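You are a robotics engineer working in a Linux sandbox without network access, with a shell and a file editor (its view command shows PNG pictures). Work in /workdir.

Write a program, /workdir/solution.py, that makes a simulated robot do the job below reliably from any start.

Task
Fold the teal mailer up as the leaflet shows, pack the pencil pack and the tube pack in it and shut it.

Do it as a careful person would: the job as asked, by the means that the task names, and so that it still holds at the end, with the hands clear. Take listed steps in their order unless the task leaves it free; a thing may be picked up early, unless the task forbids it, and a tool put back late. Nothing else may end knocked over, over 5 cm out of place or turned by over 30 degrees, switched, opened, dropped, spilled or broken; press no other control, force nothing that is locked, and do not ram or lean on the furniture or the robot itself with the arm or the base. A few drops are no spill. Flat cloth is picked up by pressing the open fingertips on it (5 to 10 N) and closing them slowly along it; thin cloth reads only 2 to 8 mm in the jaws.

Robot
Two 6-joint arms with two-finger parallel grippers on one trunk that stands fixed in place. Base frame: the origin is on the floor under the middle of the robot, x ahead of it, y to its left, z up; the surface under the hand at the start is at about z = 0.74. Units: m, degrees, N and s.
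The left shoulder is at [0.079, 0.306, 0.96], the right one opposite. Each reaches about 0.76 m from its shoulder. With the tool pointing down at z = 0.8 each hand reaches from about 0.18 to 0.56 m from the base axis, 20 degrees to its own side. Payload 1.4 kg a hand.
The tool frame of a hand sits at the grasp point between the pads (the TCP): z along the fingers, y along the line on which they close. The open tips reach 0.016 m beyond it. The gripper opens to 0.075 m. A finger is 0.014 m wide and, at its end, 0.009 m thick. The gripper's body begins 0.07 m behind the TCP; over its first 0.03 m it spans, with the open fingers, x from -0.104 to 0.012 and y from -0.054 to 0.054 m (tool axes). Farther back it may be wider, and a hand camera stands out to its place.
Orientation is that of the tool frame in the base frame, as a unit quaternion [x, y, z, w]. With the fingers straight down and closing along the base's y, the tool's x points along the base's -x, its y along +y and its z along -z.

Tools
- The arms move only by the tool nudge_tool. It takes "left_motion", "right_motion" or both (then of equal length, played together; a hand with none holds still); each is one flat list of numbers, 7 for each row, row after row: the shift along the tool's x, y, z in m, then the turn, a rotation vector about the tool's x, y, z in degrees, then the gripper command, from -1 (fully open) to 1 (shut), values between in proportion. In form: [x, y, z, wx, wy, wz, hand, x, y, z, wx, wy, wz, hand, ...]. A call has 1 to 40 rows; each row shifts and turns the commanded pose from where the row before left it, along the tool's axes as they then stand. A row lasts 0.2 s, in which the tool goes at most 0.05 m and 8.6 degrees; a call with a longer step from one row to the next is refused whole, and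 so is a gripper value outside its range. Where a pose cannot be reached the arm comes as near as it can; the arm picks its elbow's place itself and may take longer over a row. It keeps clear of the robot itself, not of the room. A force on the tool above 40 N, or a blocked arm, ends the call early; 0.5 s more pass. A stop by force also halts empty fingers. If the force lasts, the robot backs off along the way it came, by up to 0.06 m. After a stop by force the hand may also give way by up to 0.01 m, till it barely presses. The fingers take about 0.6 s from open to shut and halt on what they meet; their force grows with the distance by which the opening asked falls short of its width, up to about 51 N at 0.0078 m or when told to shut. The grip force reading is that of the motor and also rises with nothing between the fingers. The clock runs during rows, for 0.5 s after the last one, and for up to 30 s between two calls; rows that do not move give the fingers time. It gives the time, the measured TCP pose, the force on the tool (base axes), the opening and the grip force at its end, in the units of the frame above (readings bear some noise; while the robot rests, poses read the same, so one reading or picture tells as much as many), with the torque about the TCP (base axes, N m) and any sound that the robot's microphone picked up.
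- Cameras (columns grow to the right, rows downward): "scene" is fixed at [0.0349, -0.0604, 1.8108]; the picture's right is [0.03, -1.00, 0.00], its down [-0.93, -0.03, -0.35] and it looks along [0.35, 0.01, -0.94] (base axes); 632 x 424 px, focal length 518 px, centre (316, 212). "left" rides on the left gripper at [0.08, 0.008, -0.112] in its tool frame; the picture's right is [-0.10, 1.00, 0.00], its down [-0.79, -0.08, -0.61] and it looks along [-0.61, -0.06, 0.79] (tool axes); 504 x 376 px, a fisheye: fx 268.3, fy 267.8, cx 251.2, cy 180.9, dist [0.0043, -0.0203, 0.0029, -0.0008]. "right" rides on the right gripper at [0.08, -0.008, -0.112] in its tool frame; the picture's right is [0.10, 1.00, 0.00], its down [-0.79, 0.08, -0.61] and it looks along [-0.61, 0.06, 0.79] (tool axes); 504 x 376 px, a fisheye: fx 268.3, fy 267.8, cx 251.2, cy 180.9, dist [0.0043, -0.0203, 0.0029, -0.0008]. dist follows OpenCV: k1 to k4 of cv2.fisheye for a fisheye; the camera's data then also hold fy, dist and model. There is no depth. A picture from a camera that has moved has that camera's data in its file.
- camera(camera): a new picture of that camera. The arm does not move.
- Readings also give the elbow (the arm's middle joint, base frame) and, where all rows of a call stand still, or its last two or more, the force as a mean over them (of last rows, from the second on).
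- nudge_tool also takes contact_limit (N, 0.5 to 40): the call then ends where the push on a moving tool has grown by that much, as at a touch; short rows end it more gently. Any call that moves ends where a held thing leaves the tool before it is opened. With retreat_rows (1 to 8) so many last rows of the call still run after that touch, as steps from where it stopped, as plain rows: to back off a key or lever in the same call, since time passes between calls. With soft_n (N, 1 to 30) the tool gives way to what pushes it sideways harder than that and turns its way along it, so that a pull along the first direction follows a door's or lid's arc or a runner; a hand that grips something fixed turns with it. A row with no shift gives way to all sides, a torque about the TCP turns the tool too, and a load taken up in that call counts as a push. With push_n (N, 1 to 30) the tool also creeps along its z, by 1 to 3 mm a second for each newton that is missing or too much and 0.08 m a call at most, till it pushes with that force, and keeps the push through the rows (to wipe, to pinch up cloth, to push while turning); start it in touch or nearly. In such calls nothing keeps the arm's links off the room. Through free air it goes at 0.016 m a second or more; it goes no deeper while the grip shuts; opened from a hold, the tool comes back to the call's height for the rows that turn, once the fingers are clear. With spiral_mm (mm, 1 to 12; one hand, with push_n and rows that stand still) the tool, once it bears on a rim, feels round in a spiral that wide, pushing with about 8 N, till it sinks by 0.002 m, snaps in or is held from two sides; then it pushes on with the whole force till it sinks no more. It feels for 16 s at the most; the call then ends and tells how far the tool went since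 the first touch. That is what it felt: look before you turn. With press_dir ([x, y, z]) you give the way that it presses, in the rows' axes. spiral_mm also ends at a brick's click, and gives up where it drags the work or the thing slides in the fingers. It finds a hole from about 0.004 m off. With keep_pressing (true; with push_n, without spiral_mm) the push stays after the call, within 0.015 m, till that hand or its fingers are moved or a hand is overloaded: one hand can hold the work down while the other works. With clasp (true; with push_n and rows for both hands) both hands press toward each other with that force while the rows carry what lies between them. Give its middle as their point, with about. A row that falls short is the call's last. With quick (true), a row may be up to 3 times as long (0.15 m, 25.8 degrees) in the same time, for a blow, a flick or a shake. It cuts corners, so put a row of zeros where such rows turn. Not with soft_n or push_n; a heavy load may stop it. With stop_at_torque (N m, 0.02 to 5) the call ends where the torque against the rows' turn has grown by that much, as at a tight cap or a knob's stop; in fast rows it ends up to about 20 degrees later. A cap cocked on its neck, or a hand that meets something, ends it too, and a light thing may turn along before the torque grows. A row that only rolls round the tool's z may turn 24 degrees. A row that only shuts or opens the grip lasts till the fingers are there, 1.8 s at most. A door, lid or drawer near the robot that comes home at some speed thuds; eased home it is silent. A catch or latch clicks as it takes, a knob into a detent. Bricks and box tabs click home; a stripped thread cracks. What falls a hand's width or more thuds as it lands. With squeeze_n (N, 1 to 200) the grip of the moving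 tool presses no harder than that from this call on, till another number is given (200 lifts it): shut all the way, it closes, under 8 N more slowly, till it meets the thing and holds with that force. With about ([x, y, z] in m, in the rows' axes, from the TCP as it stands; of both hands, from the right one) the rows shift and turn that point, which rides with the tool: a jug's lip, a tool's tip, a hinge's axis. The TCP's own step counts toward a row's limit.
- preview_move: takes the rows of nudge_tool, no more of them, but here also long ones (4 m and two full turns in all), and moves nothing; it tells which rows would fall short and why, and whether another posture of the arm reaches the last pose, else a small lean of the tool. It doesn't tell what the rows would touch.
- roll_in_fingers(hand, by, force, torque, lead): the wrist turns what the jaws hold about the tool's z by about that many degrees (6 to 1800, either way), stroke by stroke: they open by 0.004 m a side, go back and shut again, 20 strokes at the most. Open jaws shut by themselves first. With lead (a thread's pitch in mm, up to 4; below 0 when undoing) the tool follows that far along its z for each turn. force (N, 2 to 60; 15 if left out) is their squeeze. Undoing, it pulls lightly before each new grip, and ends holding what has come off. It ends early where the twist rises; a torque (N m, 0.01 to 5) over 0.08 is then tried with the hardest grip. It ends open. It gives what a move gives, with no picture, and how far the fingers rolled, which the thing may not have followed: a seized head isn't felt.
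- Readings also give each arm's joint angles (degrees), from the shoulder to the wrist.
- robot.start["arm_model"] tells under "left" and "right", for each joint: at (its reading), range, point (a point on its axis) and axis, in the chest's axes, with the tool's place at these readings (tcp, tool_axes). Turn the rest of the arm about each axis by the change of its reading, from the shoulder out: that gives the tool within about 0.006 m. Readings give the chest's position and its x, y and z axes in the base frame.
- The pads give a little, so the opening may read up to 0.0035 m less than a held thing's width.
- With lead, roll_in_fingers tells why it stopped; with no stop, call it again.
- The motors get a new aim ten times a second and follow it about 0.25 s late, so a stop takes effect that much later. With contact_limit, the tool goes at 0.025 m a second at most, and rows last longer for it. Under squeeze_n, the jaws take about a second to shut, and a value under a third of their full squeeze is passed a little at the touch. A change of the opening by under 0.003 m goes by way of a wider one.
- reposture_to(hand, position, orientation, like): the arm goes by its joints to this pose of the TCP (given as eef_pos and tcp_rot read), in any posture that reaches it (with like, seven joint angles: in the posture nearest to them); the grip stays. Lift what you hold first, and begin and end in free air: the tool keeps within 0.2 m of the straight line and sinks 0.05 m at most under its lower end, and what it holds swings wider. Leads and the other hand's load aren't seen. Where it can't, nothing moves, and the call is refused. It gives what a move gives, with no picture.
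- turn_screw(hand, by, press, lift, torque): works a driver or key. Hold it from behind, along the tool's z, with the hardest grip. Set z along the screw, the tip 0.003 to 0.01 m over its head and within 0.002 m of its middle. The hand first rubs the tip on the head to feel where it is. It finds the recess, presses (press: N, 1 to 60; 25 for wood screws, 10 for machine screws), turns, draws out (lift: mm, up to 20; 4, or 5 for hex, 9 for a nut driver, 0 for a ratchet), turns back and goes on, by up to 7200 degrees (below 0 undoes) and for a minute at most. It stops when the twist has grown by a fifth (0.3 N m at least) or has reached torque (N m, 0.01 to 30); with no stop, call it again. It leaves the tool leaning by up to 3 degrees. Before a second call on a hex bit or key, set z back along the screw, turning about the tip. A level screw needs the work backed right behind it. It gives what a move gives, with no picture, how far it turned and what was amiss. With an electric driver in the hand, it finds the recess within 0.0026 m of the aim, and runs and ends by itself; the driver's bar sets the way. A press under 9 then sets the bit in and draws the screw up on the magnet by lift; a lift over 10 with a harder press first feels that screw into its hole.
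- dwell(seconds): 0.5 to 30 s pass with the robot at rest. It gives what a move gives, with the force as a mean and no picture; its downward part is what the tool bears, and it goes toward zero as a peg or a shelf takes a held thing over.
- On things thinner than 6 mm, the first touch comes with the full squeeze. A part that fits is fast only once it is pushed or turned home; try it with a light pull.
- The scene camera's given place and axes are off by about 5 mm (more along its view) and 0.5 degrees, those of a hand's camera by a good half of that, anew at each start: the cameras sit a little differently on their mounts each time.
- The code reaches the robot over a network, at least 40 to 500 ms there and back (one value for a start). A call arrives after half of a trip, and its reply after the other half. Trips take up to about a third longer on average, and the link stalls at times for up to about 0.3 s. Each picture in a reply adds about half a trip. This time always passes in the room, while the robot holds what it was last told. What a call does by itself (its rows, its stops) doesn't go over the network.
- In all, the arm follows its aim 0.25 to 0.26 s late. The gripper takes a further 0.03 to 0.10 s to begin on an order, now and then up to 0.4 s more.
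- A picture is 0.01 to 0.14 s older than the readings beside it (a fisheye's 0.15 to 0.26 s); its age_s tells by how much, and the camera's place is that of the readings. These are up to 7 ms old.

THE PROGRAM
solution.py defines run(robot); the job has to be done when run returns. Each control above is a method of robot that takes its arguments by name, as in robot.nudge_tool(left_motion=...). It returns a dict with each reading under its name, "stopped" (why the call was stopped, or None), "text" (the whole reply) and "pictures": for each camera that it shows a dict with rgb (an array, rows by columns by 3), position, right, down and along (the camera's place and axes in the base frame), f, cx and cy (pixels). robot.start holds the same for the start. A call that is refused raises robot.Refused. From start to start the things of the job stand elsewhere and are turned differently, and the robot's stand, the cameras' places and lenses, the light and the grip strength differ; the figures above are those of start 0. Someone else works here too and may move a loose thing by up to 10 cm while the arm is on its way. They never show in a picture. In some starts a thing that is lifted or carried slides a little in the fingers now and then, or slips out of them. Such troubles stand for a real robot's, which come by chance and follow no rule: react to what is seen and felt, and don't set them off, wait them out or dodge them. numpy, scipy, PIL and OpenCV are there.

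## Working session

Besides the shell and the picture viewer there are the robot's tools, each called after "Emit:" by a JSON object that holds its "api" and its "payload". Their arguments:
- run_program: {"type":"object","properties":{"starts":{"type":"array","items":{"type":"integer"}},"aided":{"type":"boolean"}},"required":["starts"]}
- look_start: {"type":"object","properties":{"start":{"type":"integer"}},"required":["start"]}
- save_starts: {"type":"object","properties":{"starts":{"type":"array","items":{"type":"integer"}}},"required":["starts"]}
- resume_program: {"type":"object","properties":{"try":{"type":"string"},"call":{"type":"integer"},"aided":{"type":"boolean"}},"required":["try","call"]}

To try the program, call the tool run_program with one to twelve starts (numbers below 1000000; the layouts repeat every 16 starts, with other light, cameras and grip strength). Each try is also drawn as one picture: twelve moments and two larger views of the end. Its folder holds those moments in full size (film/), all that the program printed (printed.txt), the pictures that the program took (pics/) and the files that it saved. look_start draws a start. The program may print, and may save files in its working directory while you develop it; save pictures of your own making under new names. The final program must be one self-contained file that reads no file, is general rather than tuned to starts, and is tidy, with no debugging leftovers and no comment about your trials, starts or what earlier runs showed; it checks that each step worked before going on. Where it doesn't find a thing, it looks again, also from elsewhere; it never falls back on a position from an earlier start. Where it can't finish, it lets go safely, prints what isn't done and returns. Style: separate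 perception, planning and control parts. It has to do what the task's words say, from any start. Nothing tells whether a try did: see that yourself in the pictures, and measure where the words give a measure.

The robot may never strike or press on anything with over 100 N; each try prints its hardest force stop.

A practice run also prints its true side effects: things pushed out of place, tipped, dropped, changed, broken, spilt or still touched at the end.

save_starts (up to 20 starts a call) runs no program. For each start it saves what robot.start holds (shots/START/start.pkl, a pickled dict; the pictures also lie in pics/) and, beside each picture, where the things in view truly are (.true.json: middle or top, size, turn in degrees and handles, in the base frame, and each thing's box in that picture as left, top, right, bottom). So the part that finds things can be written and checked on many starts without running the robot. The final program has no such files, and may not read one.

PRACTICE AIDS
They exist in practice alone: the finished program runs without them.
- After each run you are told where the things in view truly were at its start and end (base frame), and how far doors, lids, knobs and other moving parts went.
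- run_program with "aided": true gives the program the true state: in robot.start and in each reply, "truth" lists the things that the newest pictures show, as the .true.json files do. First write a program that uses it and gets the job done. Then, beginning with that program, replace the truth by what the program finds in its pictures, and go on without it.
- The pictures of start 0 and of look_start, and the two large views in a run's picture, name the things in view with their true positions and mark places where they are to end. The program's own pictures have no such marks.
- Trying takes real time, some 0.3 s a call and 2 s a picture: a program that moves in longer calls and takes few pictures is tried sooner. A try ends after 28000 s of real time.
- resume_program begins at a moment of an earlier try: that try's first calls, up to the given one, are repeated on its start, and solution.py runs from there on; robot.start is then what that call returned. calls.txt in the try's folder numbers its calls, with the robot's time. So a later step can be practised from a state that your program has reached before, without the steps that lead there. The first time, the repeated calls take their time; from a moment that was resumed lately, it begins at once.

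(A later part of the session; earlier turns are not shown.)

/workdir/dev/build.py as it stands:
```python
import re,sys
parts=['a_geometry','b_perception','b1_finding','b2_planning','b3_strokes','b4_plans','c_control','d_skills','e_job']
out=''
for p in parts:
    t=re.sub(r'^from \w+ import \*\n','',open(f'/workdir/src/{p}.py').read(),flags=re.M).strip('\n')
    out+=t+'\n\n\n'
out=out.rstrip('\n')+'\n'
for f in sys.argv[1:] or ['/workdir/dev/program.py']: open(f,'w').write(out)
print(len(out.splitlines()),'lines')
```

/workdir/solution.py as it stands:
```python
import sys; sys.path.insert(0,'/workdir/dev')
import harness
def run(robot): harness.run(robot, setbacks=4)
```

```bash
cd /workdir; cat src/a_geometry.py src/b2_planning.py
```

```text
"""Fold the teal mailer, pack the two packs in it and shut it."""
import contextlib
import copy
import itertools
import math

import cv2
import numpy as np
from scipy.ndimage import map_coordinates, median_filter
from scipy.optimize import least_squares
from scipy.spatial import ConvexHull, cKDTree
from scipy.spatial.transform import Rotation

# ======================================================================================
# Geometry
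# ======================================================================================

HANDS = ("left", "right")
SIDE = {"left": 1.0, "right": -1.0}
OTHER = {"left": "right", "right": "left"}
EX, EY, UP = np.eye(3)
MM = 1e-3
TABLE = 0.74
TIP = 0.016


def sind(a):
    return np.sin(np.radians(a))


def cosd(a):
    return np.cos(np.radians(a))


def wrap(a, period=360.0):
    return (a + period / 2) % period - period / 2


def unit(v):
    v = np.asarray(v, float)
    return v / (np.linalg.norm(v, axis=-1, keepdims=True) + 1e-12)


def exp_rot(v):
    t = float(np.sqrt(v[0] ** 2 + v[1] ** 2 + v[2] ** 2)) + 1e-12
    k = np.array([[0, -v[2], v[1]], [v[2], 0, -v[0]], [-v[1], v[0], 0]]) / t
    return np.eye(3) + np.sin(t) * k + (1 - np.cos(t)) * k @ k


def log_rot(R):
    return Rotation.from_matrix(R).as_rotvec()


def turn(axis, degrees):
    return exp_rot(unit(axis) * np.radians(degrees))


def pose(p=(0, 0, 0), R=np.eye(3)):
    T = np.eye(4)
    T[:3, :3], T[:3, 3] = R, p
    return T


def inverse(T):
    return pose(-T[:3, :3].T @ T[:3, 3], T[:3, :3].T)


def apply(T, points):
    return np.asarray(points, float) @ T[:3, :3].T + T[:3, 3]


def shifted(T, d):
    return pose(T[:3, 3] + d, T[:3, :3])


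def nudged(T, twist):
    """T shifted by twist[:3] and turned about its own origin by twist[3:], in outer axes."""
    return pose(T[:3, 3] + twist[:3], exp_rot(twist[3:]) @ T[:3, :3])


def frame(z, x):
    z = unit(z)
    x = unit(x - z * np.dot(x, z))
    return np.column_stack([x, np.cross(z, x), z])


def table_pose(x, y, yaw):
    return pose([x, y, TABLE], turn(UP, yaw))


def yaw_of(T):
    return float(np.degrees(np.arctan2(T[1, 0], T[0, 0])))


def between(A, B, t):
    R = A[:3, :3] @ exp_rot(t * log_rot(A[:3, :3].T @ B[:3, :3]))
    return pose(A[:3, 3] * (1 - t) + B[:3, 3] * t, R)


def steps(A, B, shift, degrees):
    angle = np.degrees(np.linalg.norm(log_rot(A[:3, :3].T @ B[:3, :3])))
    return max(1, int(np.ceil(max(np.linalg.norm(A[:3, 3] - B[:3, 3]) / shift, angle / degrees) - 1e-9)))


class Kinematics:
    """One arm's joint chain, all joints at zero, and its closed-form inverse."""

    LOW = np.radians([-148, -88, 2, -88, 2, -118])
    HIGH = np.radians([173, 118, 175, 88, 178, 118])

    def __init__(self, hand):
        s = self.side = SIDE[hand]
        y = 0.3 * s
        self.shoulder = np.array([0.06, y, 0.96])
        self.points = np.array([[0.06, y, 0.92], [0.08, y, 0.96], [0.08, y, 1.224],
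                                [0.02, y, 1.469], [0.02, y, 1.543], [0.02, y, 1.543]])
        self.axes = np.array([[0, 0, -s], [0, 1, 0], [0, 1, 0], [0, 1, 0], [-s, 0, 0], [0, 1, 0]], float)
        self.tool = pose([0.064, y - s * 0.1663, 1.543], [[1, 0, 0], [0, 0, -s], [0, s, 0]])

    def chain(self, q):
        """The tool pose, and a point on each joint's axis with that axis."""
        T, points, axes = np.eye(4), [], []
        for p, a, angle in zip(self.points, self.axes, q):
            points.append(apply(T, p))
            axes.append(T[:3, :3] @ a)
            R = exp_rot(a * angle)
            T = T @ pose(p - R @ p, R)
        return T @ self.tool, np.array(points), np.array(axes)

    def forward(self, q):
        return self.chain(q)[0]

    def jacobian(self, q):
        T, points, axes = self.chain(q)
        return np.vstack([np.cross(axes, T[:3, 3] - points).T, axes.T])

    def solve(self, T):
        """Joint angles for a tool pose, or None beyond the arm's length."""
        s = self.side
        x, z = T[:3, 0].tolist(), T[:3, 2].tolist()
        wrist = (T[:3, 3] - 0.1663 * T[:3, 2] - 0.044 * T[:3, 0] - self.shoulder).tolist()
        azimuth = math.atan2(wrist[1], wrist[0])
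        ca, sa = math.cos(azimuth), math.sin(azimuth)
        pitch = math.atan2(ca * z[0] + sa * z[1], z[2]) % (2 * math.pi)
        cp, sp = math.cos(pitch), math.sin(pitch)
        r, h = math.hypot(wrist[0], wrist[1]) - 0.02 - 0.074 * sp, wrist[2] - 0.074 * cp
        upper, fore, crank = 0.264, math.hypot(0.06, 0.245), math.atan2(0.06, 0.245)
        c = (r * r + h * h - upper ** 2 - fore ** 2) / (2 * upper * fore)
        if abs(c) > 1:
            return None
        elbow = math.acos(c)
        lift = math.atan2(r, h) - math.atan2(fore * math.sin(elbow), upper + fore * c)
        sway = math.acos(min(max(s * (sa * z[0] - ca * z[1]), -1), 1))
        ahead, aside = ca * x[0] + sa * x[1], ca * x[1] - sa * x[0]
        roll = math.atan2(-s * aside * math.sin(sway) - (sp * ahead + cp * x[2]) * math.cos(sway), cp * ahead - sp * x[2])
        return np.array([-s * azimuth, lift, elbow + crank, pitch - lift - elbow - crank, sway, roll])

    def slack(self, q):
        """Degrees left to the nearest joint limit or to a stretched elbow."""
        return math.degrees(min(np.minimum(q - self.LOW, self.HIGH - q).min(), q[2] - 0.4))

    def margin(self, T):
        q = self.solve(T)
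        return -90.0 if q is None else self.slack(q)


KINEMATICS = {hand: Kinematics(hand) for hand in HANDS}


# ======================================================================================
# The mailer: u runs along its length, v toward the lid, w up
# ======================================================================================

CARD = 3 * MM
HALF_LENGTH = 88 * MM
TAG, HAND_AT = {1: "+", -1: "-"}, {1: "right", -1: "left"}
SPANS = {"lid": (-60, 100), "front ear": (-25, 105), "back ear": (-60, 105), "wing": (-20, 180)}


class Panel:
    """A convex piece of the blank. Its outline (mm) begins and ends on its crease."""

    def __init__(self, name, parent, outward, outline, creases=()):
        self.name, self.parent = name, parent
        self.span = np.radians(SPANS.get(name.strip("+-"), (-8, 120)))
        self.outline = np.column_stack([np.array(outline) * MM, np.zeros(len(outline))])
        self.hinge = (self.outline[0] + self.outline[-1]) / 2
        self.axis = np.cross([*outward, 0.0], UP)
        self.middle = self.outline.mean(0)
        self.along = unit(np.roll(self.outline, -1, 0) - self.outline)
        self.normals = np.cross(self.along, UP)
        self.normals *= np.sign(((self.outline - self.middle) * self.normals).sum(1))[:, None]
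        self.creases = {len(outline) - 1, *creases}

    def contains(self, points, margin=0.0):
        return (points @ self.normals.T - (self.outline * self.normals).sum(1) < margin).all(-1)


def _panels():
    def symmetric(half):
        return half + [(-u, v) for u, v in reversed(half)]

    corner = [(49 + 22 * cosd(a), 238 + 22 * sind(a)) for a in (0, 30, 60, 90)]
    panels = [
        Panel("floor", None, (1, 0), symmetric([(88, -51.5), (88, 51.5)]), (0, 1, 2)),
        Panel("front", "floor", (0, -1), symmetric([(85, -51.5), (85, -109.5)]), (0, 2)),
        Panel("back", "floor", (0, 1), symmetric([(85, 51.5), (85, 109.5)]), (0, 1, 2)),
        Panel("lid", "back", (0, 1), symmetric([(77, 109.5), (77, 209)]), (0, 1, 2)),
        Panel("tuck", "lid", (0, 1), symmetric([(71, 209)] + corner)),
    ]
    ear = [(85, 55), (130, 55), (130, 92), (108, 107), (85, 107)]
    wing = [(77, 114), (85, 116), (95, 121), (105, 129), (115, 140), (125, 154), (125, 186), (77, 203)]
    for s, tag in TAG.items():
        def add(name, parent, outline, creases=()):
            panels.append(Panel(name + tag, parent, (s, 0), [(s * u, v) for u, v in outline], creases))

        add("front ear", "front", [(u, -v) for u, v in ear])
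        add("back ear", "back", ear)
        add("wing", "lid", wing)
        add("outer", "floor", [(88, -53), (146.3, -53), (146.3, 53), (88, 53)], (1,))
        add("top", "outer" + tag, [(146.3, -49.5), (153, -49.5), (153, 49.5), (146.3, 49.5)], (1,))
        add("inner", "top" + tag, [(153, -49.5), (209.5, -47), (209.5, 47), (153, 49.5)])
    return panels


PANELS = _panels()
INDEX = {panel.name: k for k, panel in enumerate(PANELS)}
PARENT = [INDEX.get(panel.parent, -1) for panel in PANELS]


def panel_poses(M, angles):
    """For each panel, the motion from the flat blank's mid-plane to its place; angles in radians."""
    poses = [M @ pose([0, 0, CARD / 2])]
    for panel, parent, angle in zip(PANELS[1:], PARENT[1:], angles):
        R = exp_rot(panel.axis * angle)
        poses.append(poses[parent] @ pose(panel.hinge - R @ panel.hinge, R))
    return np.array(poses)


def carried_by():
    """Which panels (rows) each crease (columns) carries."""
    table = np.zeros((len(PANELS), len(PANELS)), bool)
    for k in range(1, len(PANELS)):
        table[k] = table[PARENT[k]]
        table[k, k] = True
    return table[:, 1:]


CARRIED = carried_by()


def _panel_samples(panel, spacing=12 * MM):
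    low, high = panel.outline.min(0), panel.outline.max(0)
    grid = np.array([[u, v, 0] for u in np.arange(low[0], high[0], 2 * spacing) for v in np.arange(low[1], high[1], 2 * spacing)])
    borders = [np.linspace(a, b, int(np.linalg.norm(b - a) / spacing) + 1, endpoint=False)
               for a, b in zip(panel.outline, np.roll(panel.outline, -1, 0))]
    return np.vstack([grid[panel.contains(grid)]] + borders)


PANEL_SAMPLES = [_panel_samples(panel) for panel in PANELS]


def mailer_points(M, angles):
    return np.vstack([apply(T, samples) for T, samples in zip(panel_poses(M, angles), PANEL_SAMPLES)])
from b1_finding import *
# ======================================================================================
# Planning
# ======================================================================================

OPEN = 0.075
FINGER = 8 * MM
STIFFNESS = np.array([80, 80, 80, 10, 10, 10.0])
STICTION = np.radians([0.28, 0.88, 0.53, 0.52, 0.42, 0.45])
SAG = np.radians([0, 0, -0.22, 0.08, -0.05, 0])


class Setback(Exception):
    """A step did not go as planned."""


class Way:
    """A true tool pose, the jaws' opening, and the force and torque to exert at a point of the tool."""

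    def __init__(self, T, opening=None, force=(0, 0, 0), point=(0, 0, TIP), torque=(0, 0, 0)):
        self.T, self.opening = T, opening
        self.force, self.point, self.torque = (np.array(v, float) for v in (force, point, torque))

    def toward(self, other, t):
        def mix(a, b):
            return a * (1 - t) + b * t

        point = mix(self.point, other.point)
        R = between(self.T, other.T, t)[:3, :3]
        p = mix(apply(self.T, point), apply(other.T, point)) - R @ point
        return Way(pose(p, R), mix(self.opening, other.opening), mix(self.force, other.force), point,
                   mix(self.torque, other.torque))

    def wrench(self):
        return np.concatenate([self.force, np.cross(self.T[:3, :3] @ self.point, self.force) + self.torque])


BALLS = np.array([[0, 0, 9], [92, 0, -123], [-50, 0, -90], [-44, 0, -166]]) * MM


def trunk_gap(T):
    """How far a hand keeps from the robot's own trunk and shoulders."""
    P = apply(T, BALLS)
    gaps = np.hypot(np.maximum(P[:, 0] - 0.153, 0), np.maximum(P[:, 2] - 0.86, 0)) - [0.025, 0.025, 0.07, 0.08]
    return min(gaps.min(), np.hypot(T[0, 3] - 0.06, abs(T[1, 3]) - 0.3) - 0.2)


def hand_gap(A, B):
    """How far two hands keep from each other."""
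    radii = np.array([0.025, 0.025, 0.07, 0.07])
    return (np.linalg.norm(apply(A, BALLS)[:, None] - apply(B, BALLS), axis=2) - radii[:, None] - radii).min()


def comfort(hand, way, M=np.eye(4)):
    """The least margin of a way given in the frame M, in degrees to a joint's limit or millimetres to the trunk."""
    kinematics, T = KINEMATICS[hand], M @ way.T
    q = kinematics.solve(T)
    margin = -90.0 if q is None else min(kinematics.slack(q), trunk_gap(T) / MM)
    if margin > 0 and np.linalg.norm(way.force) > 4:
        q = q + kinematics.jacobian(q).T @ (way.wrench().reshape(2, 3) @ M[:3, :3].T).ravel() / STIFFNESS
        margin = min(margin, kinematics.slack(q + [0, 0, 0.1, 0, 0, 0]), trunk_gap(kinematics.forward(q)) / MM)
    return margin


def least_comfort(hand, ways, M=np.eye(4)):
    least = np.inf
    for way in ways:
        least = min(least, comfort(hand, way, M))
        if least < 0:
            break
    return least


def cuboid(xs, ys, zs):
    return np.array([[x, y, z] for x in xs for y in ys for z in zs]) * MM


FINGER_SOLIDS = [cuboid((-7, 7), (0, 8), (-12, 16)), gripper_solids(0)[0] - [0, 0, 3 * MM]]
HAND_SOLIDS = [cuboid((-104, 12), (-54, 54), (-70, -100)), cuboid((-85, 0), (-40, 40), (-100, -200)),
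               cuboid((0, 85), (-10, 10), (-105, -122)), cuboid((72, 114), (-24, 24), (-98, -145))]
FINGER_FACES, HAND_FACES = ([ConvexHull(solid).equations for solid in solids] for solids in (FINGER_SOLIDS, HAND_SOLIDS))


def thing_gap(T, opening, points):
    """How far a hand keeps from these points."""
    local = (points - T[:3, 3]) @ T[:3, :3]
    local = np.vstack([local[np.linalg.norm(local + [0, 0, 0.08], axis=1) < 0.22], [0, 0, 0.1]])
    folded = np.column_stack([local[:, 0], abs(local[:, 1]) - opening / 2, local[:, 2]])
    return min((X @ faces[:, :3].T + faces[:, 3]).max(1).min()
               for X, solids in ((folded, FINGER_FACES), (local, HAND_FACES)) for faces in solids)


def room_gap(T, opening, points):
    """How far a hand keeps from the table and from these points."""
    finger = np.vstack(FINGER_SOLIDS) + [0, opening / 2, 0]
    corners = np.vstack(HAND_SOLIDS + [finger, finger * [1, -1, 1]])
    return min(thing_gap(T, opening, points), apply(T, corners)[:, 2].min() - TABLE)


def raised(hand, T, lift):
    """A reachable pose this much above T, leaning toward the shoulder as far as it must."""
    p = T[:3, 3] + UP * lift
    home = unit((KINEMATICS[hand].shoulder - p) * [1, 1, 0])
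    tilt = np.cross(T[:3, 2], -UP)
    upright = exp_rot(unit(tilt) * np.arccos(np.clip(-T[2, 2], -1, 1))) @ T[:3, :3]
    easy = pose(p, turn(np.cross(UP, home), 35) @ upright)
    options = [between(pose(p, T[:3, :3]), easy, t) for t in np.linspace(0, 1, 7)]
    return next((S for S in options if comfort(hand, Way(S)) > 8), None)


def line(A, B):
    count = steps(A, B, 0.025, 8)
    return [between(A, B, (k + 1) / count) for k in range(count)]


def swing(hand, A, B):
    """Poses from A to B that turn each joint evenly and do not dip."""
    kinematics = KINEMATICS[hand]
    a, b = kinematics.solve(A), kinematics.solve(B)
    count = max(steps(A, B, 0.04, 8), int(np.degrees(abs(b - a).max()) / 8) + 1)
    poses = []
    for t in np.arange(1, count + 1) / count:
        T = kinematics.forward(a + (b - a) * t)
        high = shifted(T, UP * max(A[2, 3] * (1 - t) + B[2, 3] * t - T[2, 3], 0))
        poses.append(high if kinematics.margin(high) > 3 else T)
    return poses


def route(hand, start, goal, points, other):
    """Ways through free air from start to goal, clear of the points and of the other hand's pose."""
    if KINEMATICS[hand].margin(goal.T) < 0:
        raise Setback(f"the {hand} hand cannot reach {np.round(goal.T[:3, 3], 3)}")

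    def gap(T, opening):
        return min(room_gap(T, opening, points), hand_gap(T, other) + 0.02, trunk_gap(T) + 0.02)

    opening = max(start.opening, goal.opening)
    ends = [(way.T[:3, 3], gap(way.T, way.opening)) for way in (start, goal)]
    best = (-np.inf, None)
    for height in np.arange(0.74, 1.07, 0.04):
        A, B = (raised(hand, way.T, max(height - way.T[2, 3], 0)) if height > way.T[2, 3] else way.T for way in (start, goal))
        if A is None or B is None:
            continue
        ways = [Way(T, start.opening) for T in line(start.T, A)] + [Way(T, opening) for T in swing(hand, A, B)]
        ways += [Way(T, goal.opening) for T in line(B, goal.T)]
        slack = min(min(gap(way.T, way.opening) - min(0.03, *(g + 0.3 * np.linalg.norm(way.T[:3, 3] - p) for p, g in ends)),
                        KINEMATICS[hand].margin(way.T)) for way in ways)
        if slack > best[0]:
            best = (slack, ways)
        if slack > -2 * MM:
            break
    if best[0] < -0.03:
        raise Setback(f"the {hand} hand finds no free way to {np.round(goal.T[:3, 3], 3)}")
    return best[1][:-1] + [goal]
```

```bash
cd /workdir; cat dev/seq.py; python dev/seq.py '076_start11' roll_wall 'out|top|in|back|front|ear' 1 | cut -c1-260 | head -40; python dev/seq.py '076_start1' roll_wall 'out|top|in|back|front|ear' 1 | cut -c1-260 | head -40
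```

```text
import sys,re
run,key=sys.argv[1:3]; pat=sys.argv[3] if len(sys.argv)>3 else '.'; N=int(sys.argv[4]) if len(sys.argv)>4 else 99
import glob
for d in sorted(glob.glob('/workdir/runs/'+run)):
    out=[]; n=0; last=0
    for l in open(d+'/log.txt'):
        a=l.split()
        if len(a)>2 and a[0].isdigit() and key in a[1] and not l.startswith(' '):
            if int(a[0])>last+2:
                n+=1
                if n>N: break
                out.append('\n  @'+a[0])
            last=int(a[0]); w=re.findall(r'w(\d+\.\d)',l)
            out.append(' '.join(x for x in a if '=' in x and re.match(pat,x))+(' CLICK' if 'click' in l else '')+' |')
    print(d.split('/')[-1],*out)
076_start11 
  @192  | out+=3 top+=4 | out-=3 | in-=8 out+=1 out-=14 top+=1 top-=9 | back=85 in-=12 out-=90 top-=23 | in-=30 top-=70 | in-=89 top-=74 | in-=112 top-=68 |  |  |  |
076_start1 
  @167  | out-=3 | out+=4 top+=2 | in+=8 out+=15 out-=1 top+=9 | back=86 in+=12 out+=90 top+=24 | in+=8 top+=95 | in+=58 top+=99 | in+=109 top+=69 | in+=98 top+=83 CLICK |  | in+=90 top+=91 |
```

```bash
cd /workdir; cat dev/harness.py 2>/dev/null | head -170; cat dev/mk.sh; cat dev/show.sh; ls dev
```

```text
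"""dev harness: logs truth against belief, saves views and states"""
import os
for v in ('OMP_NUM_THREADS','OPENBLAS_NUM_THREADS'): os.environ[v]='1'
import sys,pickle,copyreg,time,traceback,inspect,os
sys.path.insert(0,'/workdir/dev')
import program as pg
from program import *
from PIL import Image
cv2.setNumThreads(1)
NAMES={'front wall':'front','back wall':'back','lid':'lid','tuck flap':'tuck'}
for a,t in (('right','+'),('left','-')):
    NAMES.update({f'{a} front ear':'front ear'+t,f'{a} back ear':'back ear'+t,f'{a} lid wing':'wing'+t,f'{a} outer wall':'outer'+t,f'{a} wall top':'top'+t,f'{a} inner wall':'inner'+t})
SHORT=lambda k:k.replace('front ear','fe').replace('back ear','be').replace('outer','out').replace('inner','in')
def get_pack(n): return next(p for p in PACKS if p.name==n)
copyreg.pickle(Pack,lambda p:(get_pack,(p.name,)))
f0=lambda v:'['+' '.join('%.0f'%x for x in v)+']'
def overlay(s,x,o=None,match=None,scale=1.25,text=''):
    if o is None: o,_=s.outline(x); match=np.ones(len(o.pixels))
    im=s.picture.rgb.copy(); edge=cv2.Canny(s.clear.astype(np.uint8)*255,50,100)>0; im[edge]=(90,90,255)
    im=cv2.resize(im,None,fx=scale,fy=scale,interpolation=cv2.INTER_CUBIC)
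    for p,m,c in zip(o.pixels,match,o.crease):
        cv2.circle(im,tuple(int(round(a)) for a in (p+.5)*scale-.5),1,((255,255,0) if not c else (255,255,255)) if m>.4 else (255,0,0),-1)
    cv2.putText(im,text,(4,14),0,.5,(255,255,0)); return im
def sheet(ims,cols,out):
    h=max(i.shape[0] for i in ims); w=max(i.shape[1] for i in ims); S=np.zeros((h*((len(ims)+cols-1)//cols),w*cols,3),np.uint8)
    for k,i in enumerate(ims): S[k//cols*h:k//cols*h+i.shape[0],k%cols*w:k%cols*w+i.shape[1]]=i
    Image.fromarray(S).save(out)
class Stop(BaseException): pass
SKIP={'need','_call','move_together','call','_take','go','view','look','learn','attempt','run','<lambda>','<listcomp>','<genexpr>','hooked'}
def where():
    f=sys._getframe(1); out=[]
    while f:
        if f.f_code.co_filename.endswith(('program.py','solution.py')) and f.f_code.co_name not in SKIP and f.f_code.co_qualname!='Rig.move': out.append((f.f_code.co_name,f.f_lineno-f.f_code.co_firstlineno))
        f=f.f_back
    return '<'.join('%s:%d'%o if k==0 else o[0] for k,o in enumerate(out[:2]))
class Spy:
    def __init__(s,r):
        s.r=r; s.start=r.start; s.n=0; s.ang={}; s.shown={}; s.M=None; s.tilt=0; s.things={}; s.last=r.start; s.Refused=r.Refused; s.rig=None
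        s.file=open('log.txt','w',buffering=1); s.note(r.start); s.pics={}; s.pending=None; s.wall={}
    def say(s,*a): print(*a,file=s.file)
    def note(s,res):
        s.fresh=set()
        for t in res.get('truth',[]):
            n=t['name'].replace('teal mailer ',''); s.things[n]=t
            if n in NAMES: s.ang[NAMES[n]]=t['now']; s.fresh.add(NAMES[n])
            if n=='teal mailer': s.M=table_pose(*t['centre'][:2],t['yaw']); s.tilt=t['tilt']
        if 'left_eef_pos' in res: s.last=res
    def packs(s):
        out=''
        for p in PACKS:
            t=s.things.get(p.name)
            if t and s.M is not None:
                c=np.array(t['centre']); l=apply(inverse(s.M),c)
                out+=' %s%s'%(p.name[:3],f0([*l*1e3,wrap(t['yaw']-yaw_of(s.M),180),t.get('tilt',0)])+'in' if np.hypot(*l[:2])<.09 else f0([*c*1e3,t['yaw'],t.get('tilt',0)]))
        return out
    def state(s,full=False):
        if s.M is None: return ''
        ang=' '.join('%s=%.0f%s'%(SHORT(k),v,'' if k in s.fresh else '*') for k,v in sorted(s.ang.items()) if (abs(v)>1.5 if full else abs(v-s.shown.get(k,0))>1.5))
        s.shown.update({k:v for k,v in s.ang.items() if abs(v-s.shown.get(k,0))>1.5})
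        pk=s.packs(); new=full or pk!=s.shown.get('pk'); s.shown['pk']=pk
        return f0([*s.M[:2,3]*1e3,yaw_of(s.M)])+('' if not s.tilt else 'tilt%d'%s.tilt)+' '+ang+(pk if new else '')
    def __getattr__(s,k):
        def call(**kw):
            w0=time.time()
            try: res=getattr(s.r,k)(**kw)
            except s.r.Refused as e: s.n+=1; s.say(s.n,where(),'REFUSED',e); raise
            s.n+=1; s.note(res); s.wall[k]=s.wall.get(k,0)+time.time()-w0
            extra={a:b for a,b in res.items() if b and not a.startswith(('left_','right_','chest','left joints','right joints')) and a not in('taken','time','text','pictures','truth') and not a.startswith(('stops so','head pan'))}
            if k=='camera': s.pics[kw['camera']]=(s.n,res['pictures'][kw['camera']])
            else: s.pending=(s.n,where(),[h for h in HANDS if h+'_motion' in kw],extra)
            return {a:b for a,b in res.items() if a!='truth'}
        return call
def hook(cls,name):
    def deco(fn):
        orig=getattr(cls,name)
        def hooked(*a,**k): return fn(orig,*a,**k)
        setattr(cls,name,hooked)
    return deco
def install(cfg,spy):
    @hook(Rig,'_take')
    def _(orig,rig,reply):
        want={h:a.way for h,a in rig.arms.items()}
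        try: return orig(rig,reply)
        finally:
            n,w,hands,extra=spy.pending; M=rig.M; out=[]
            for h,a in rig.arms.items():
                if h in hands or np.linalg.norm(want[h].force)>3:
                    p=want[h].point; now=apply(inverse(M)@a.pose,p); wish=apply(inverse(M)@want[h].T,p)
                    out.append('|%s%s e%s r%s F%s w%.1f'%(h[0].upper(),f0(now*1e3),f0((now-wish)*1e3),f0(np.degrees(M[:3,:3].T@log_rot(a.pose[:3,:3]@want[h].T[:3,:3].T))),f0(M[:3,:3].T@a.force),a.width*1e3))
            spy.say(n,w,'t%.0f/%.0f'%(reply['time'],time.time()-cfg['t0']),spy.state(),*out,extra or '')
    @hook(Rig,'view')
    def _(orig,rig,camera):
        v=orig(rig,camera); v.n,data=spy.pics[camera]; v.camera=camera
        os.makedirs('views',exist_ok=True)
        pickle.dump(dict(data=data,arms=v.arms,hand=v.hand,mount=v.mount,belief=rig.belief,room=rig.room,ang=dict(spy.ang),fresh=spy.fresh,M=spy.M,tilt=spy.tilt,things=dict(spy.things),where=where()),open('views/%03d.pkl'%v.n,'wb'))
        return v
    orig_track=pg.track
    def track(belief,view,*a):
        t0=time.process_time(); fit=orig_track(belief,view,*a); dt=time.process_time()-t0
        b=copy.deepcopy(belief); b.x,b.P=fit.x,fit.P; err=''
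        if spy.M is not None:
            D=inverse(spy.M)@b.place()
            err='dM'+f0([*D[:2,3]*1e3,yaw_of(D)])+' '+' '.join('%s %.0f/%.0f'%(SHORT(k),b.angle(k),v) for k,v in sorted(spy.ang.items()) if abs(b.angle(k)-v)>4 and (k in spy.fresh))
        spy.say('  ',view.n,'LOOK',view.camera,where(),'good' if fit.good else 'sound' if fit.sound else 'BAD','n%.0f s%.2f a%.2f'%(fit.support,fit.share,fit.agreement),'loc'+f0(fit.x[40:43]*1e3),err,fit.amiss or '','%.1fs'%dt)
        Image.fromarray(overlay(fit.sighting,fit.x,fit.outline,fit.match,1.25 if view.hand else 1,'%d %s'%(view.n,where()))).save('views/%03d.jpg'%view.n,quality=88)
        return fit
    pg.track=track
    orig_find=pg.find_pack
    def find_pack(sighting,pack,*a,**k):
        t0=time.process_time(); P,q=orig_find(sighting,pack,*a,**k); t=spy.things.get(pack.name)
        spy.say('  ',spy.n,'PACK',pack.name,sighting.hand,where(),'q%.2f'%q,f0([*P[:3,3]*1e3,yaw_of(P)]),'err'+f0([*(P[:2,3]-t['centre'][:2])*1e3,wrap(yaw_of(P)-t['yaw'],180)]) if t else '','%.1fs'%(time.process_time()-t0))
        return P,q
    pg.find_pack=find_pack
    @hook(Room,'chart')
    def _(orig,room,s): orig(room,s); spy.say('   ROOM edge %.3f foot %.3f'%(room.edge,room.foot),room.leaflet[:2,1].round(2))
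    @hook(Porter,'plan')
    def _(orig,porter,M,goals):
        t0=time.process_time(); hop,goal=orig(porter,M,goals); d=lambda h:h and (h.name,h.hand,h.sense,h.along,h.pitch)
        spy.say('   HOP pinch',d(hop.pinch),'hold',d(hop.handle),hop.standing,hop.angle,'to',f0([*hop.path[-1][:2,3]*1e3,yaw_of(hop.path[-1])]),'goal',f0([*goal[:2,3]*1e3,yaw_of(goal)]),'margin %.0f'%hop.margin,'%.1fs'%(time.process_time()-t0))
        return hop,goal
    @hook(Setback,'__init__')
    def _(orig,e,*a):
        orig(e,*a); e.where=where()
    @hook(Job,'attempt')
    def _(orig,job,name,step):
        save(job,spy,'step%d.pkl'%job.done); line='STEP %d %s call %d t%.0f wall %.0f'%(job.done,name,spy.n,spy.last['time'],time.time()-cfg['t0'])
        spy.say(line,spy.state(True)); cfg['trail'].append('%d@%d'%(job.done,spy.n))
        if job.done>=cfg.get('until',99): raise Stop()
        def watched():
            try: return step()
            except Setback as e:
                spy.say('SETBACK',e.where,e); print('call',spy.n,e.where,spy.state(True)); cfg['setbacks']=cfg.get('setbacks',0)-1
                if cfg['setbacks']<0: print('SETBACK',e); raise Stop()
                raise
        return orig(job,name,watched)
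    for cls,names in ((Flaps,'pinch tip_up clamp hop crease_front crease_back'),(Sides,'hold_front hold_wall turn_ear stand_back_wall roll_wall press_ridge'),(Lid,'stand turn_wing lower press_down')):
        for name in names.split():
            def wrapper(orig,obj,*a,name=name,**k):
                save(cfg['job'],spy,'s%03d_%s.pkl'%(spy.n,name),a); return orig(obj,*a,**k)
            if hasattr(cls,name): hook(cls,name)(wrapper)
def save(job,spy,name,args=()):
    robot,job.rig.robot=job.rig.robot,None
    pickle.dump(dict(job=job,n=spy.n,ang=spy.ang,M=spy.M,things=spy.things,args=args),open(name,'wb')); job.rig.robot=robot
def run(robot,**cfg):
    spy=Spy(robot); spy.say(time.ctime()); cfg['t0']=time.time(); cfg['trail']=[]; install(cfg,spy)
    try:
        if cfg.get('resume'):
            d=pickle.load(open('/workdir/runs/'+cfg['resume'],'rb')); job=d['job']; job.rig.robot=spy; spy.n=d['n']
            spy.ang={**d['ang'],**spy.ang}; spy.things={**d['things'],**spy.things}; spy.M=d['M'] if spy.M is None else spy.M
            if 'left_eef_pos' in robot.start:
                for a in job.rig.arms.values(): a.take(robot.start)
            else: spy.last=dict(time=0)
        else: job=Job(spy)
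        cfg['job']=job; job.spy_args=d.get('args') if cfg.get('resume') else None
        cfg.get('main',Job.run)(job)
    except Stop: pass
    except Exception:
        tb=traceback.format_exc(); spy.say(tb); print(tb[-900:])
    spy.say('END',spy.state(True)); print('END',' '.join(cfg['trail']),'n',spy.n,'t%.0f wall%.0f'%(spy.last['time'],time.time()-cfg['t0']),spy.state(True))
    spy.say('wall',{k:round(v) for k,v in spy.wall.items()},'cpu %.0f'%time.process_time(),'rss',__import__('resource').getrusage(0).ru_maxrss//1000)
#!/bin/bash
# usage: mk.sh "until=2, setbacks=0"
cd /workdir; python dev/build.py
cat > solution.py <<E2
import sys; sys.path.insert(0,'/workdir/dev')
import harness
def run(robot): harness.run(robot, $1)
E2
cd dev; python -c "import harness"
#!/bin/bash
# show.sh RUN FROM TO
cut -c1-230 /workdir/runs/$1/log.txt | sed -n "/^ *${2:-1} /,/^ *${3:-9999} /p" | sed 's/ r\[-\?[01] -\?[01] -\?[01]\]//g; s/ e\[-\?[012] -\?[012] -\?[012]\]//g; s/ F\[-\?[012] -\?[012] -\?[012]\]//g; s/<[a-z_]* t/ t/; s/ loc\[-\?[012] -\?[012] -\?[012]\]//'
__pycache__
armfit.py
build.py
cam.py
clear.py
ed.py
feas.py
flatfit.py
flex.py
harness.py
kin.py
kin0.py
lab.py
lid.py
mk.sh
mont.py
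mountfit.py
ops.py
ops2.py
ortho.py
program.py
rig.py
rig2.py
rig3.py
seq.py
show.sh
t_find.py
t_pack.py
t_pinch.py
t_plan.py
t_track.py
viz.py
```

```bash
cd /workdir; dev/show.sh 076_start11 150 206 | cut -c1-215; echo; dev/show.sh 076_start1 160 180 | cut -c1-215
```

```text
150 _call:2 t360/833 [428 -11 -91]  |L[-125 -85 68] w0.2 |R[59 -50 7] F[1 -2 9] w2.7 
   151 LOOK left approach:5<turn_ear good n134 s0.87 a0.97 dM[0 -4 1] back 90/85  1.8s
152 _call:2 t369/854 [428 -11 -91]  |L[-160 105 61] F[1 -5 1] w0.2 |R[56 -53 7] F[-1 -1 10] w2.7 
   153 LOOK left approach:5<turn_ear good n116 s0.79 a0.96 loc[-1 -1 5] dM[-2 -3 1] back 90/85  1.4s
SETBACK joints_for:2 the left hand cannot reach [0.53  0.145 0.774]
154 _call:2 t374/869 [428 -11 -91]  |L[-216 115 125] e[-1 15 -3] r[5 0 -0] F[2 -5 -1] w23.9 |R[58 -54 7] F[1 -2 12] w2.7 
155 _call:2 t376/875 [429 -11 -91] front=77 |R[88 -53 91] w26.9 
156 _call:2 t379/880 [429 -11 -91]  |L[-277 -124 237] e[2 4 4] w74.8 
157 _call:2 t382/884 [429 -11 -91]  |R[261 -127 235] e[-0 0 3] w74.8 
   158 LOOK left survey:4 good n63 s0.81 a0.95 dM[-3 -7 0]   1.6s
   159 LOOK right survey:4 good n79 s0.78 a0.95 dM[0 -5 1]   1.3s
   HOP pinch None hold ('front', 'left', 1, 30, 0) True 88 to [400 0 -90] goal [400 0 -90] margin 27 0.1s
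160 _call:2 t390/903 [429 -11 -91]  |L[-27 -53 90] e[3 -1 0] F[-3 -1 0] w40.2 
   161 LOOK left approach:5<clamp sound n70 s0.63 a0.93 loc[-0 1 -3] dM[2 -4 1] front 89/77  2.7s
162 _call:2 t394/915 [429 -11 -91]  |L[-30 -52 41] w40.2 
163 _call:2 t397/921 [432 -11 -91] back=83 front=90 |L[-31 -53 40] w2.5 
164 _call:2 t398/924 [409 2 -91]tilt2 front=88 |L[-29 -52 43] w2.4 
165 _call:2 t398/926 [408 2 -91]  |L[-30 -53 39] w2.4 
166 _call:2 t400/927 [408 3 -91] front=77 |L[-30 -53 39] w30.1 
167 _call:2 t401/929 [408 3 -91]  |L[-30 -54 89] w30.1 
168 _call:2 t404/931 [408 3 -91]  |L[-269 -101 236] w75.2 
169 _call:2 t408/934 [408 3 -91]  |R[58 -53 84] w35.0 
   170 LOOK right approach:5<hold_front good n93 s0.67 a0.97 dM[-2 -1 1] back 89/83 front 72/77 ['tuck'] 2.8s
171 _call:2 t413/942 [409 3 -90]  |R[59 -52 9] F[2 -3 2] w35.0 
172 _call:2 t414/945 [414 4 -90] front=91 |R[56 -48 10] e[-2 3 1] w2.6 
173 _call:2 t416/947 [414 3 -90]  |R[58 -49 8] F[2 -2 10] w2.6 
174 _call:2 t421/959 [414 3 -90]  |L[-126 -84 71] w0.0 |R[58 -49 8] e[-0 3 -1] F[1 -2 9] w2.6 
   175 LOOK left approach:5<turn_ear good n108 s0.71 a0.97 dM[-1 -3 2] back 89/83 ['back ear-', 'wing-'] 3.4s
176 _call:2 t430/991 [414 3 -90]  |L[-160 103 60] F[1 -4 0] w0.0 |R[56 -54 8] e[0 3 -1] F[0 -2 8] w2.6 
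   177 LOOK left approach:5<turn_ear good n109 s0.75 a0.97 loc[-1 -0 5] dM[-2 -3 1] back 89/83 ['lid'] 2.9s
178 _call:2 t435/1008 [414 3 -90]  |L[-102 100 21] e[1 -2 -3] F[-0 3 -1] w0.0 |R[58 -54 8] e[-0 3 -1] F[-0 -2 9] w2.6 
179 _call:2 t437/1013 [414 3 -90]  |L[-115 45 22] e[1 -4 -1] w0.0 |R[58 -54 8] e[-0 3 -1] F[1 -1 10] w2.6 
180 _call:2 t440/1020 [419 -1 -92] back=80 be-=158 |L[-53 38 22] e[5 4 8] F[-2 -3 2] w0.0 |R[60 -51 7] e[2 6 -1] F[0 -2 9] w2.6 
181 _call:2 t443/1028 [419 -1 -92] be-=81 |L[-125 9 76] w0.0 |R[60 -51 7] e[2 5 -1] F[1 -1 9] w2.6 
182 _call:2 t448/1046 [419 -1 -91]  |L[-160 104 61] w0.0 |R[60 -51 7] e[2 5 -1] F[0 -1 9] w2.6 
   183 LOOK left approach:5<turn_ear good n136 s0.92 a0.97 dM[-4 -7 0]   1.8s
184 _call:2 t454/1069 [419 -1 -91]  |L[-82 33 90] e[3 -1 0] w34.0 |R[59 -51 7] e[1 6 -1] F[-0 0 10] w2.6 
   185 LOOK left approach:5<stand_back_wall good n106 s0.84 a0.97 dM[-2 -6 0]   1.3s
186 _call:2 t458/1086 [419 -1 -91] be-=90 |L[-83 32 43] w1.4 |R[56 -52 7] e[1 6 -1] F[-1 1 11] w2.6 
187 _call:2 t460/1091 [419 -1 -91] back=91 |L[-83 24 40] F[1 2 3] w1.4 |R[56 -52 7] e[1 6 -1] F[0 1 12] w2.6 
188 _call:2 t462/1094 [419 -1 -91] back=88 be-=81 |L[-85 28 42] w29.6 |R[56 -52 7] e[1 5 -1] F[0 0 11] w2.6 
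189 _call:2 t463/1097 [419 -1 -91]  |L[-85 28 87] w29.6 |R[56 -52 7] e[1 5 -1] F[1 1 10] w2.6 
190 _call:2 t466/1101 [419 -1 -91]  |L[-242 -9 61] w0.1 |R[56 -52 7] e[1 5 -1] F[0 -0 10] w2.6 
   191 LOOK left approach:5<roll_wall good n162 s0.87 a0.99 dM[-3 -7 0]   1.6s
192 _call:2 t469/1110 [419 -1 -91]  |L[-226 -10 14] w0.1 |R[57 -51 7] e[1 5 -1] F[0 0 10] w2.6 
193 _call:2 t471/1114 [416 -1 -91]tilt8 out+=3 top+=4 |R[58 -52 19] e[1 4 5] F[-1 2 4] w2.6 
194 _call:2 t472/1118 [416 -1 -91]tilt8 out-=3 |L[-191 -11 22] w0.1 
195 _call:2 t474/1124 [416 1 -91] in-=8 out+=1 out-=14 top+=1 top-=9 |R[55 -54 7] F[0 -0 11] w2.6 
196 _call:2 t478/1133 [416 1 -91] back=85 be-=90 fe-=90 in-=12 out-=90 top-=23 |L[-93 -9 69] e[2 1 4] F[-3 -2 3] w35.6 |R[56 -54 7] F[0 -1 10] w2.6 
197 _call:2 t479/1139 [416 1 -91] in-=30 top-=70 |L[-80 -9 51] e[-5 1 3] F[-3 -0 4] w45.3 |R[56 -54 7] F[0 -0 10] w2.6 
198 _call:2 t482/1151 [416 1 -91] in-=89 top-=74 |L[-82 -11 28] e[-2 -1 3] w33.0 |R[56 -54 7] F[1 -1 10] w2.6 
199 _call:2 t484/1158 [416 1 -91] in-=112 top-=68 |L[-84 -8 25] e[3 2 5] F[-2 -3 2] w12.9 |R[56 -54 7] F[1 -1 8] w2.6 
200 _call:2 t486/1164 [416 1 -91]  |L[-82 -8 20] w9.1 |R[56 -54 7] F[0 -0 10] w2.6 
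201 _call:2 t488/1169 [416 1 -91]  |L[-82 -8 20] w9.1 |R[56 -54 7] F[1 -1 11] w2.6 
202 _call:2 t489/1174 [416 1 -91]  |L[-83 -10 7] F[2 1 12] w9.3 |R[56 -54 7] F[1 -1 10] w2.6 
203 _call:2 t491/1179 [416 1 -91]  |L[-83 -9 8] e[2 1 -4] F[0 -0 -5] w8.8 |R[56 -54 7] F[2 -2 10] w2.6 
204 _call:2 t493/1183 [416 1 -91]  |L[-83 -10 6] e[2 -0 -6] w8.8 |R[55 -54 7] F[0 -1 9] w2.6 
205 _call:2 t496/1190 [416 1 -91]  |L[-84 -10 6] e[1 -1 -6] F[1 2 3] w8.8 |R[88 -54 81] w29.4 
STEP 4 fold the second side wall call 205 t496 wall 1190 [416 1 -91] back=85 be+=-40* be-=90 front=92 fe-=90 in-=112 lid=-43* out-=90 top-=68 tuck=11* pen[425 355 748 179 0] tub[618 -369 748 166 0]
206 _call:2 t501/1205 [415 2 -91]  |L[-84 -11 6] e[1 -1 -6] w8.8 |R[127 -86 71] w0.1 

   160 LOOK right approach:5<stand_back_wall good n103 s0.85 a0.96 dM[4 -3 -1]  ['wing+'] 3.1s
161 _call:2 t370/810 [412 7 -88] be+=90 |L[-56 -53 7] F[-0 -2 10] w2.5 |R[85 34 45] F[1 -0 3] w1.6 
162 _call:2 t372/815 [412 7 -88] back=93 |L[-56 -53 7] F[-0 -1 9] w2.5 |R[84 25 41] F[-0 2 4] w1.6 
163 _call:2 t374/821 [412 7 -88] back=89 be+=83 |L[-56 -53 7] F[-2 -1 11] w2.5 |R[85 29 39] e[0 1 -3] w29.5 
164 _call:2 t375/825 [412 7 -88]  |L[-56 -53 7] F[-0 -1 11] w2.5 |R[87 29 84] w29.5 
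165 _call:2 t378/833 [412 7 -88]  |L[-56 -53 7] F[1 -1 11] w2.5 |R[243 -9 59] e[3 1 -1] w0.0 
   166 LOOK right approach:5<roll_wall good n161 s0.84 a0.98 dM[5 -4 -1]   1.7s
167 _call:2 t381/843 [412 7 -88]  |L[-57 -52 7] F[-1 -0 11] w2.5 |R[230 -11 13] w0.0 
168 _call:2 t383/846 [410 8 -88]tilt8 out-=3 |L[-59 -51 17] e[-2 1 3] F[0 1 3] w2.5 
169 _call:2 t384/849 [410 8 -88]tilt8 out+=4 top+=2 |R[192 -10 20] w0.0 
170 _call:2 t386/854 [412 5 -88] in+=8 out+=15 out-=1 top+=9 |L[-55 -52 7] F[-1 -2 11] w2.5 
171 _call:2 t389/864 [412 5 -88] back=86 be+=90 fe+=90 in+=12 out+=90 top+=24 |L[-56 -52 7] F[-2 -2 10] w2.5 |R[94 -9 68] e[-0 1 4] F[3 -1 3] w35.5 
172 _call:2 t390/869 [412 5 -88] in+=8 top+=95 |L[-56 -52 7] F[-0 -3 12] w2.5 |R[77 -10 45] e[3 -0 -4] F[1 -2 3] w45.9 
173 _call:2 t394/880 [412 5 -88] in+=58 top+=99 |L[-55 -52 7] F[-2 -2 12] w2.5 |R[81 -10 27] w32.6 
174 _call:2 t395/889 [412 5 -88] in+=109 top+=69 |L[-55 -52 6] e[-0 1 -3] F[-2 -1 10] w2.5 |R[86 -8 28] e[-2 2 8] F[-1 -0 3] w13.8 
175 _call:2 t397/895 [412 5 -88] in+=98 top+=83 |L[-55 -52 7] F[-1 -0 11] w2.5 |R[85 -9 19] F[-1 2 3] w9.2 {'heard': 'click'}
176 _call:2 t399/900 [412 5 -88]  |L[-55 -52 7] F[-2 -1 11] w2.5 |R[85 -8 20] w9.2 
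177 _call:2 t400/906 [412 5 -88] in+=90 top+=91 |L[-55 -51 7] F[-1 -1 11] w2.5 |R[85 -12 2] e[1 -2 -6] F[0 1 13] w9.4 
178 _call:2 t402/914 [412 5 -88]  |L[-55 -51 7] F[-2 -1 12] w2.5 |R[85 -10 6] e[0 0 -6] F[-0 -0 -4] w9.2 
179 _call:2 t403/919 [412 5 -88]  |L[-55 -51 7] F[-0 -1 10] w2.5 |R[85 -11 5] e[0 -1 -8] w9.2 
180 _call:2 t406/926 [412 4 -88]  |L[-90 -53 80] w29.4 |R[85 -12 5] e[1 -2 -7] F[1 1 3] w9.2 
```

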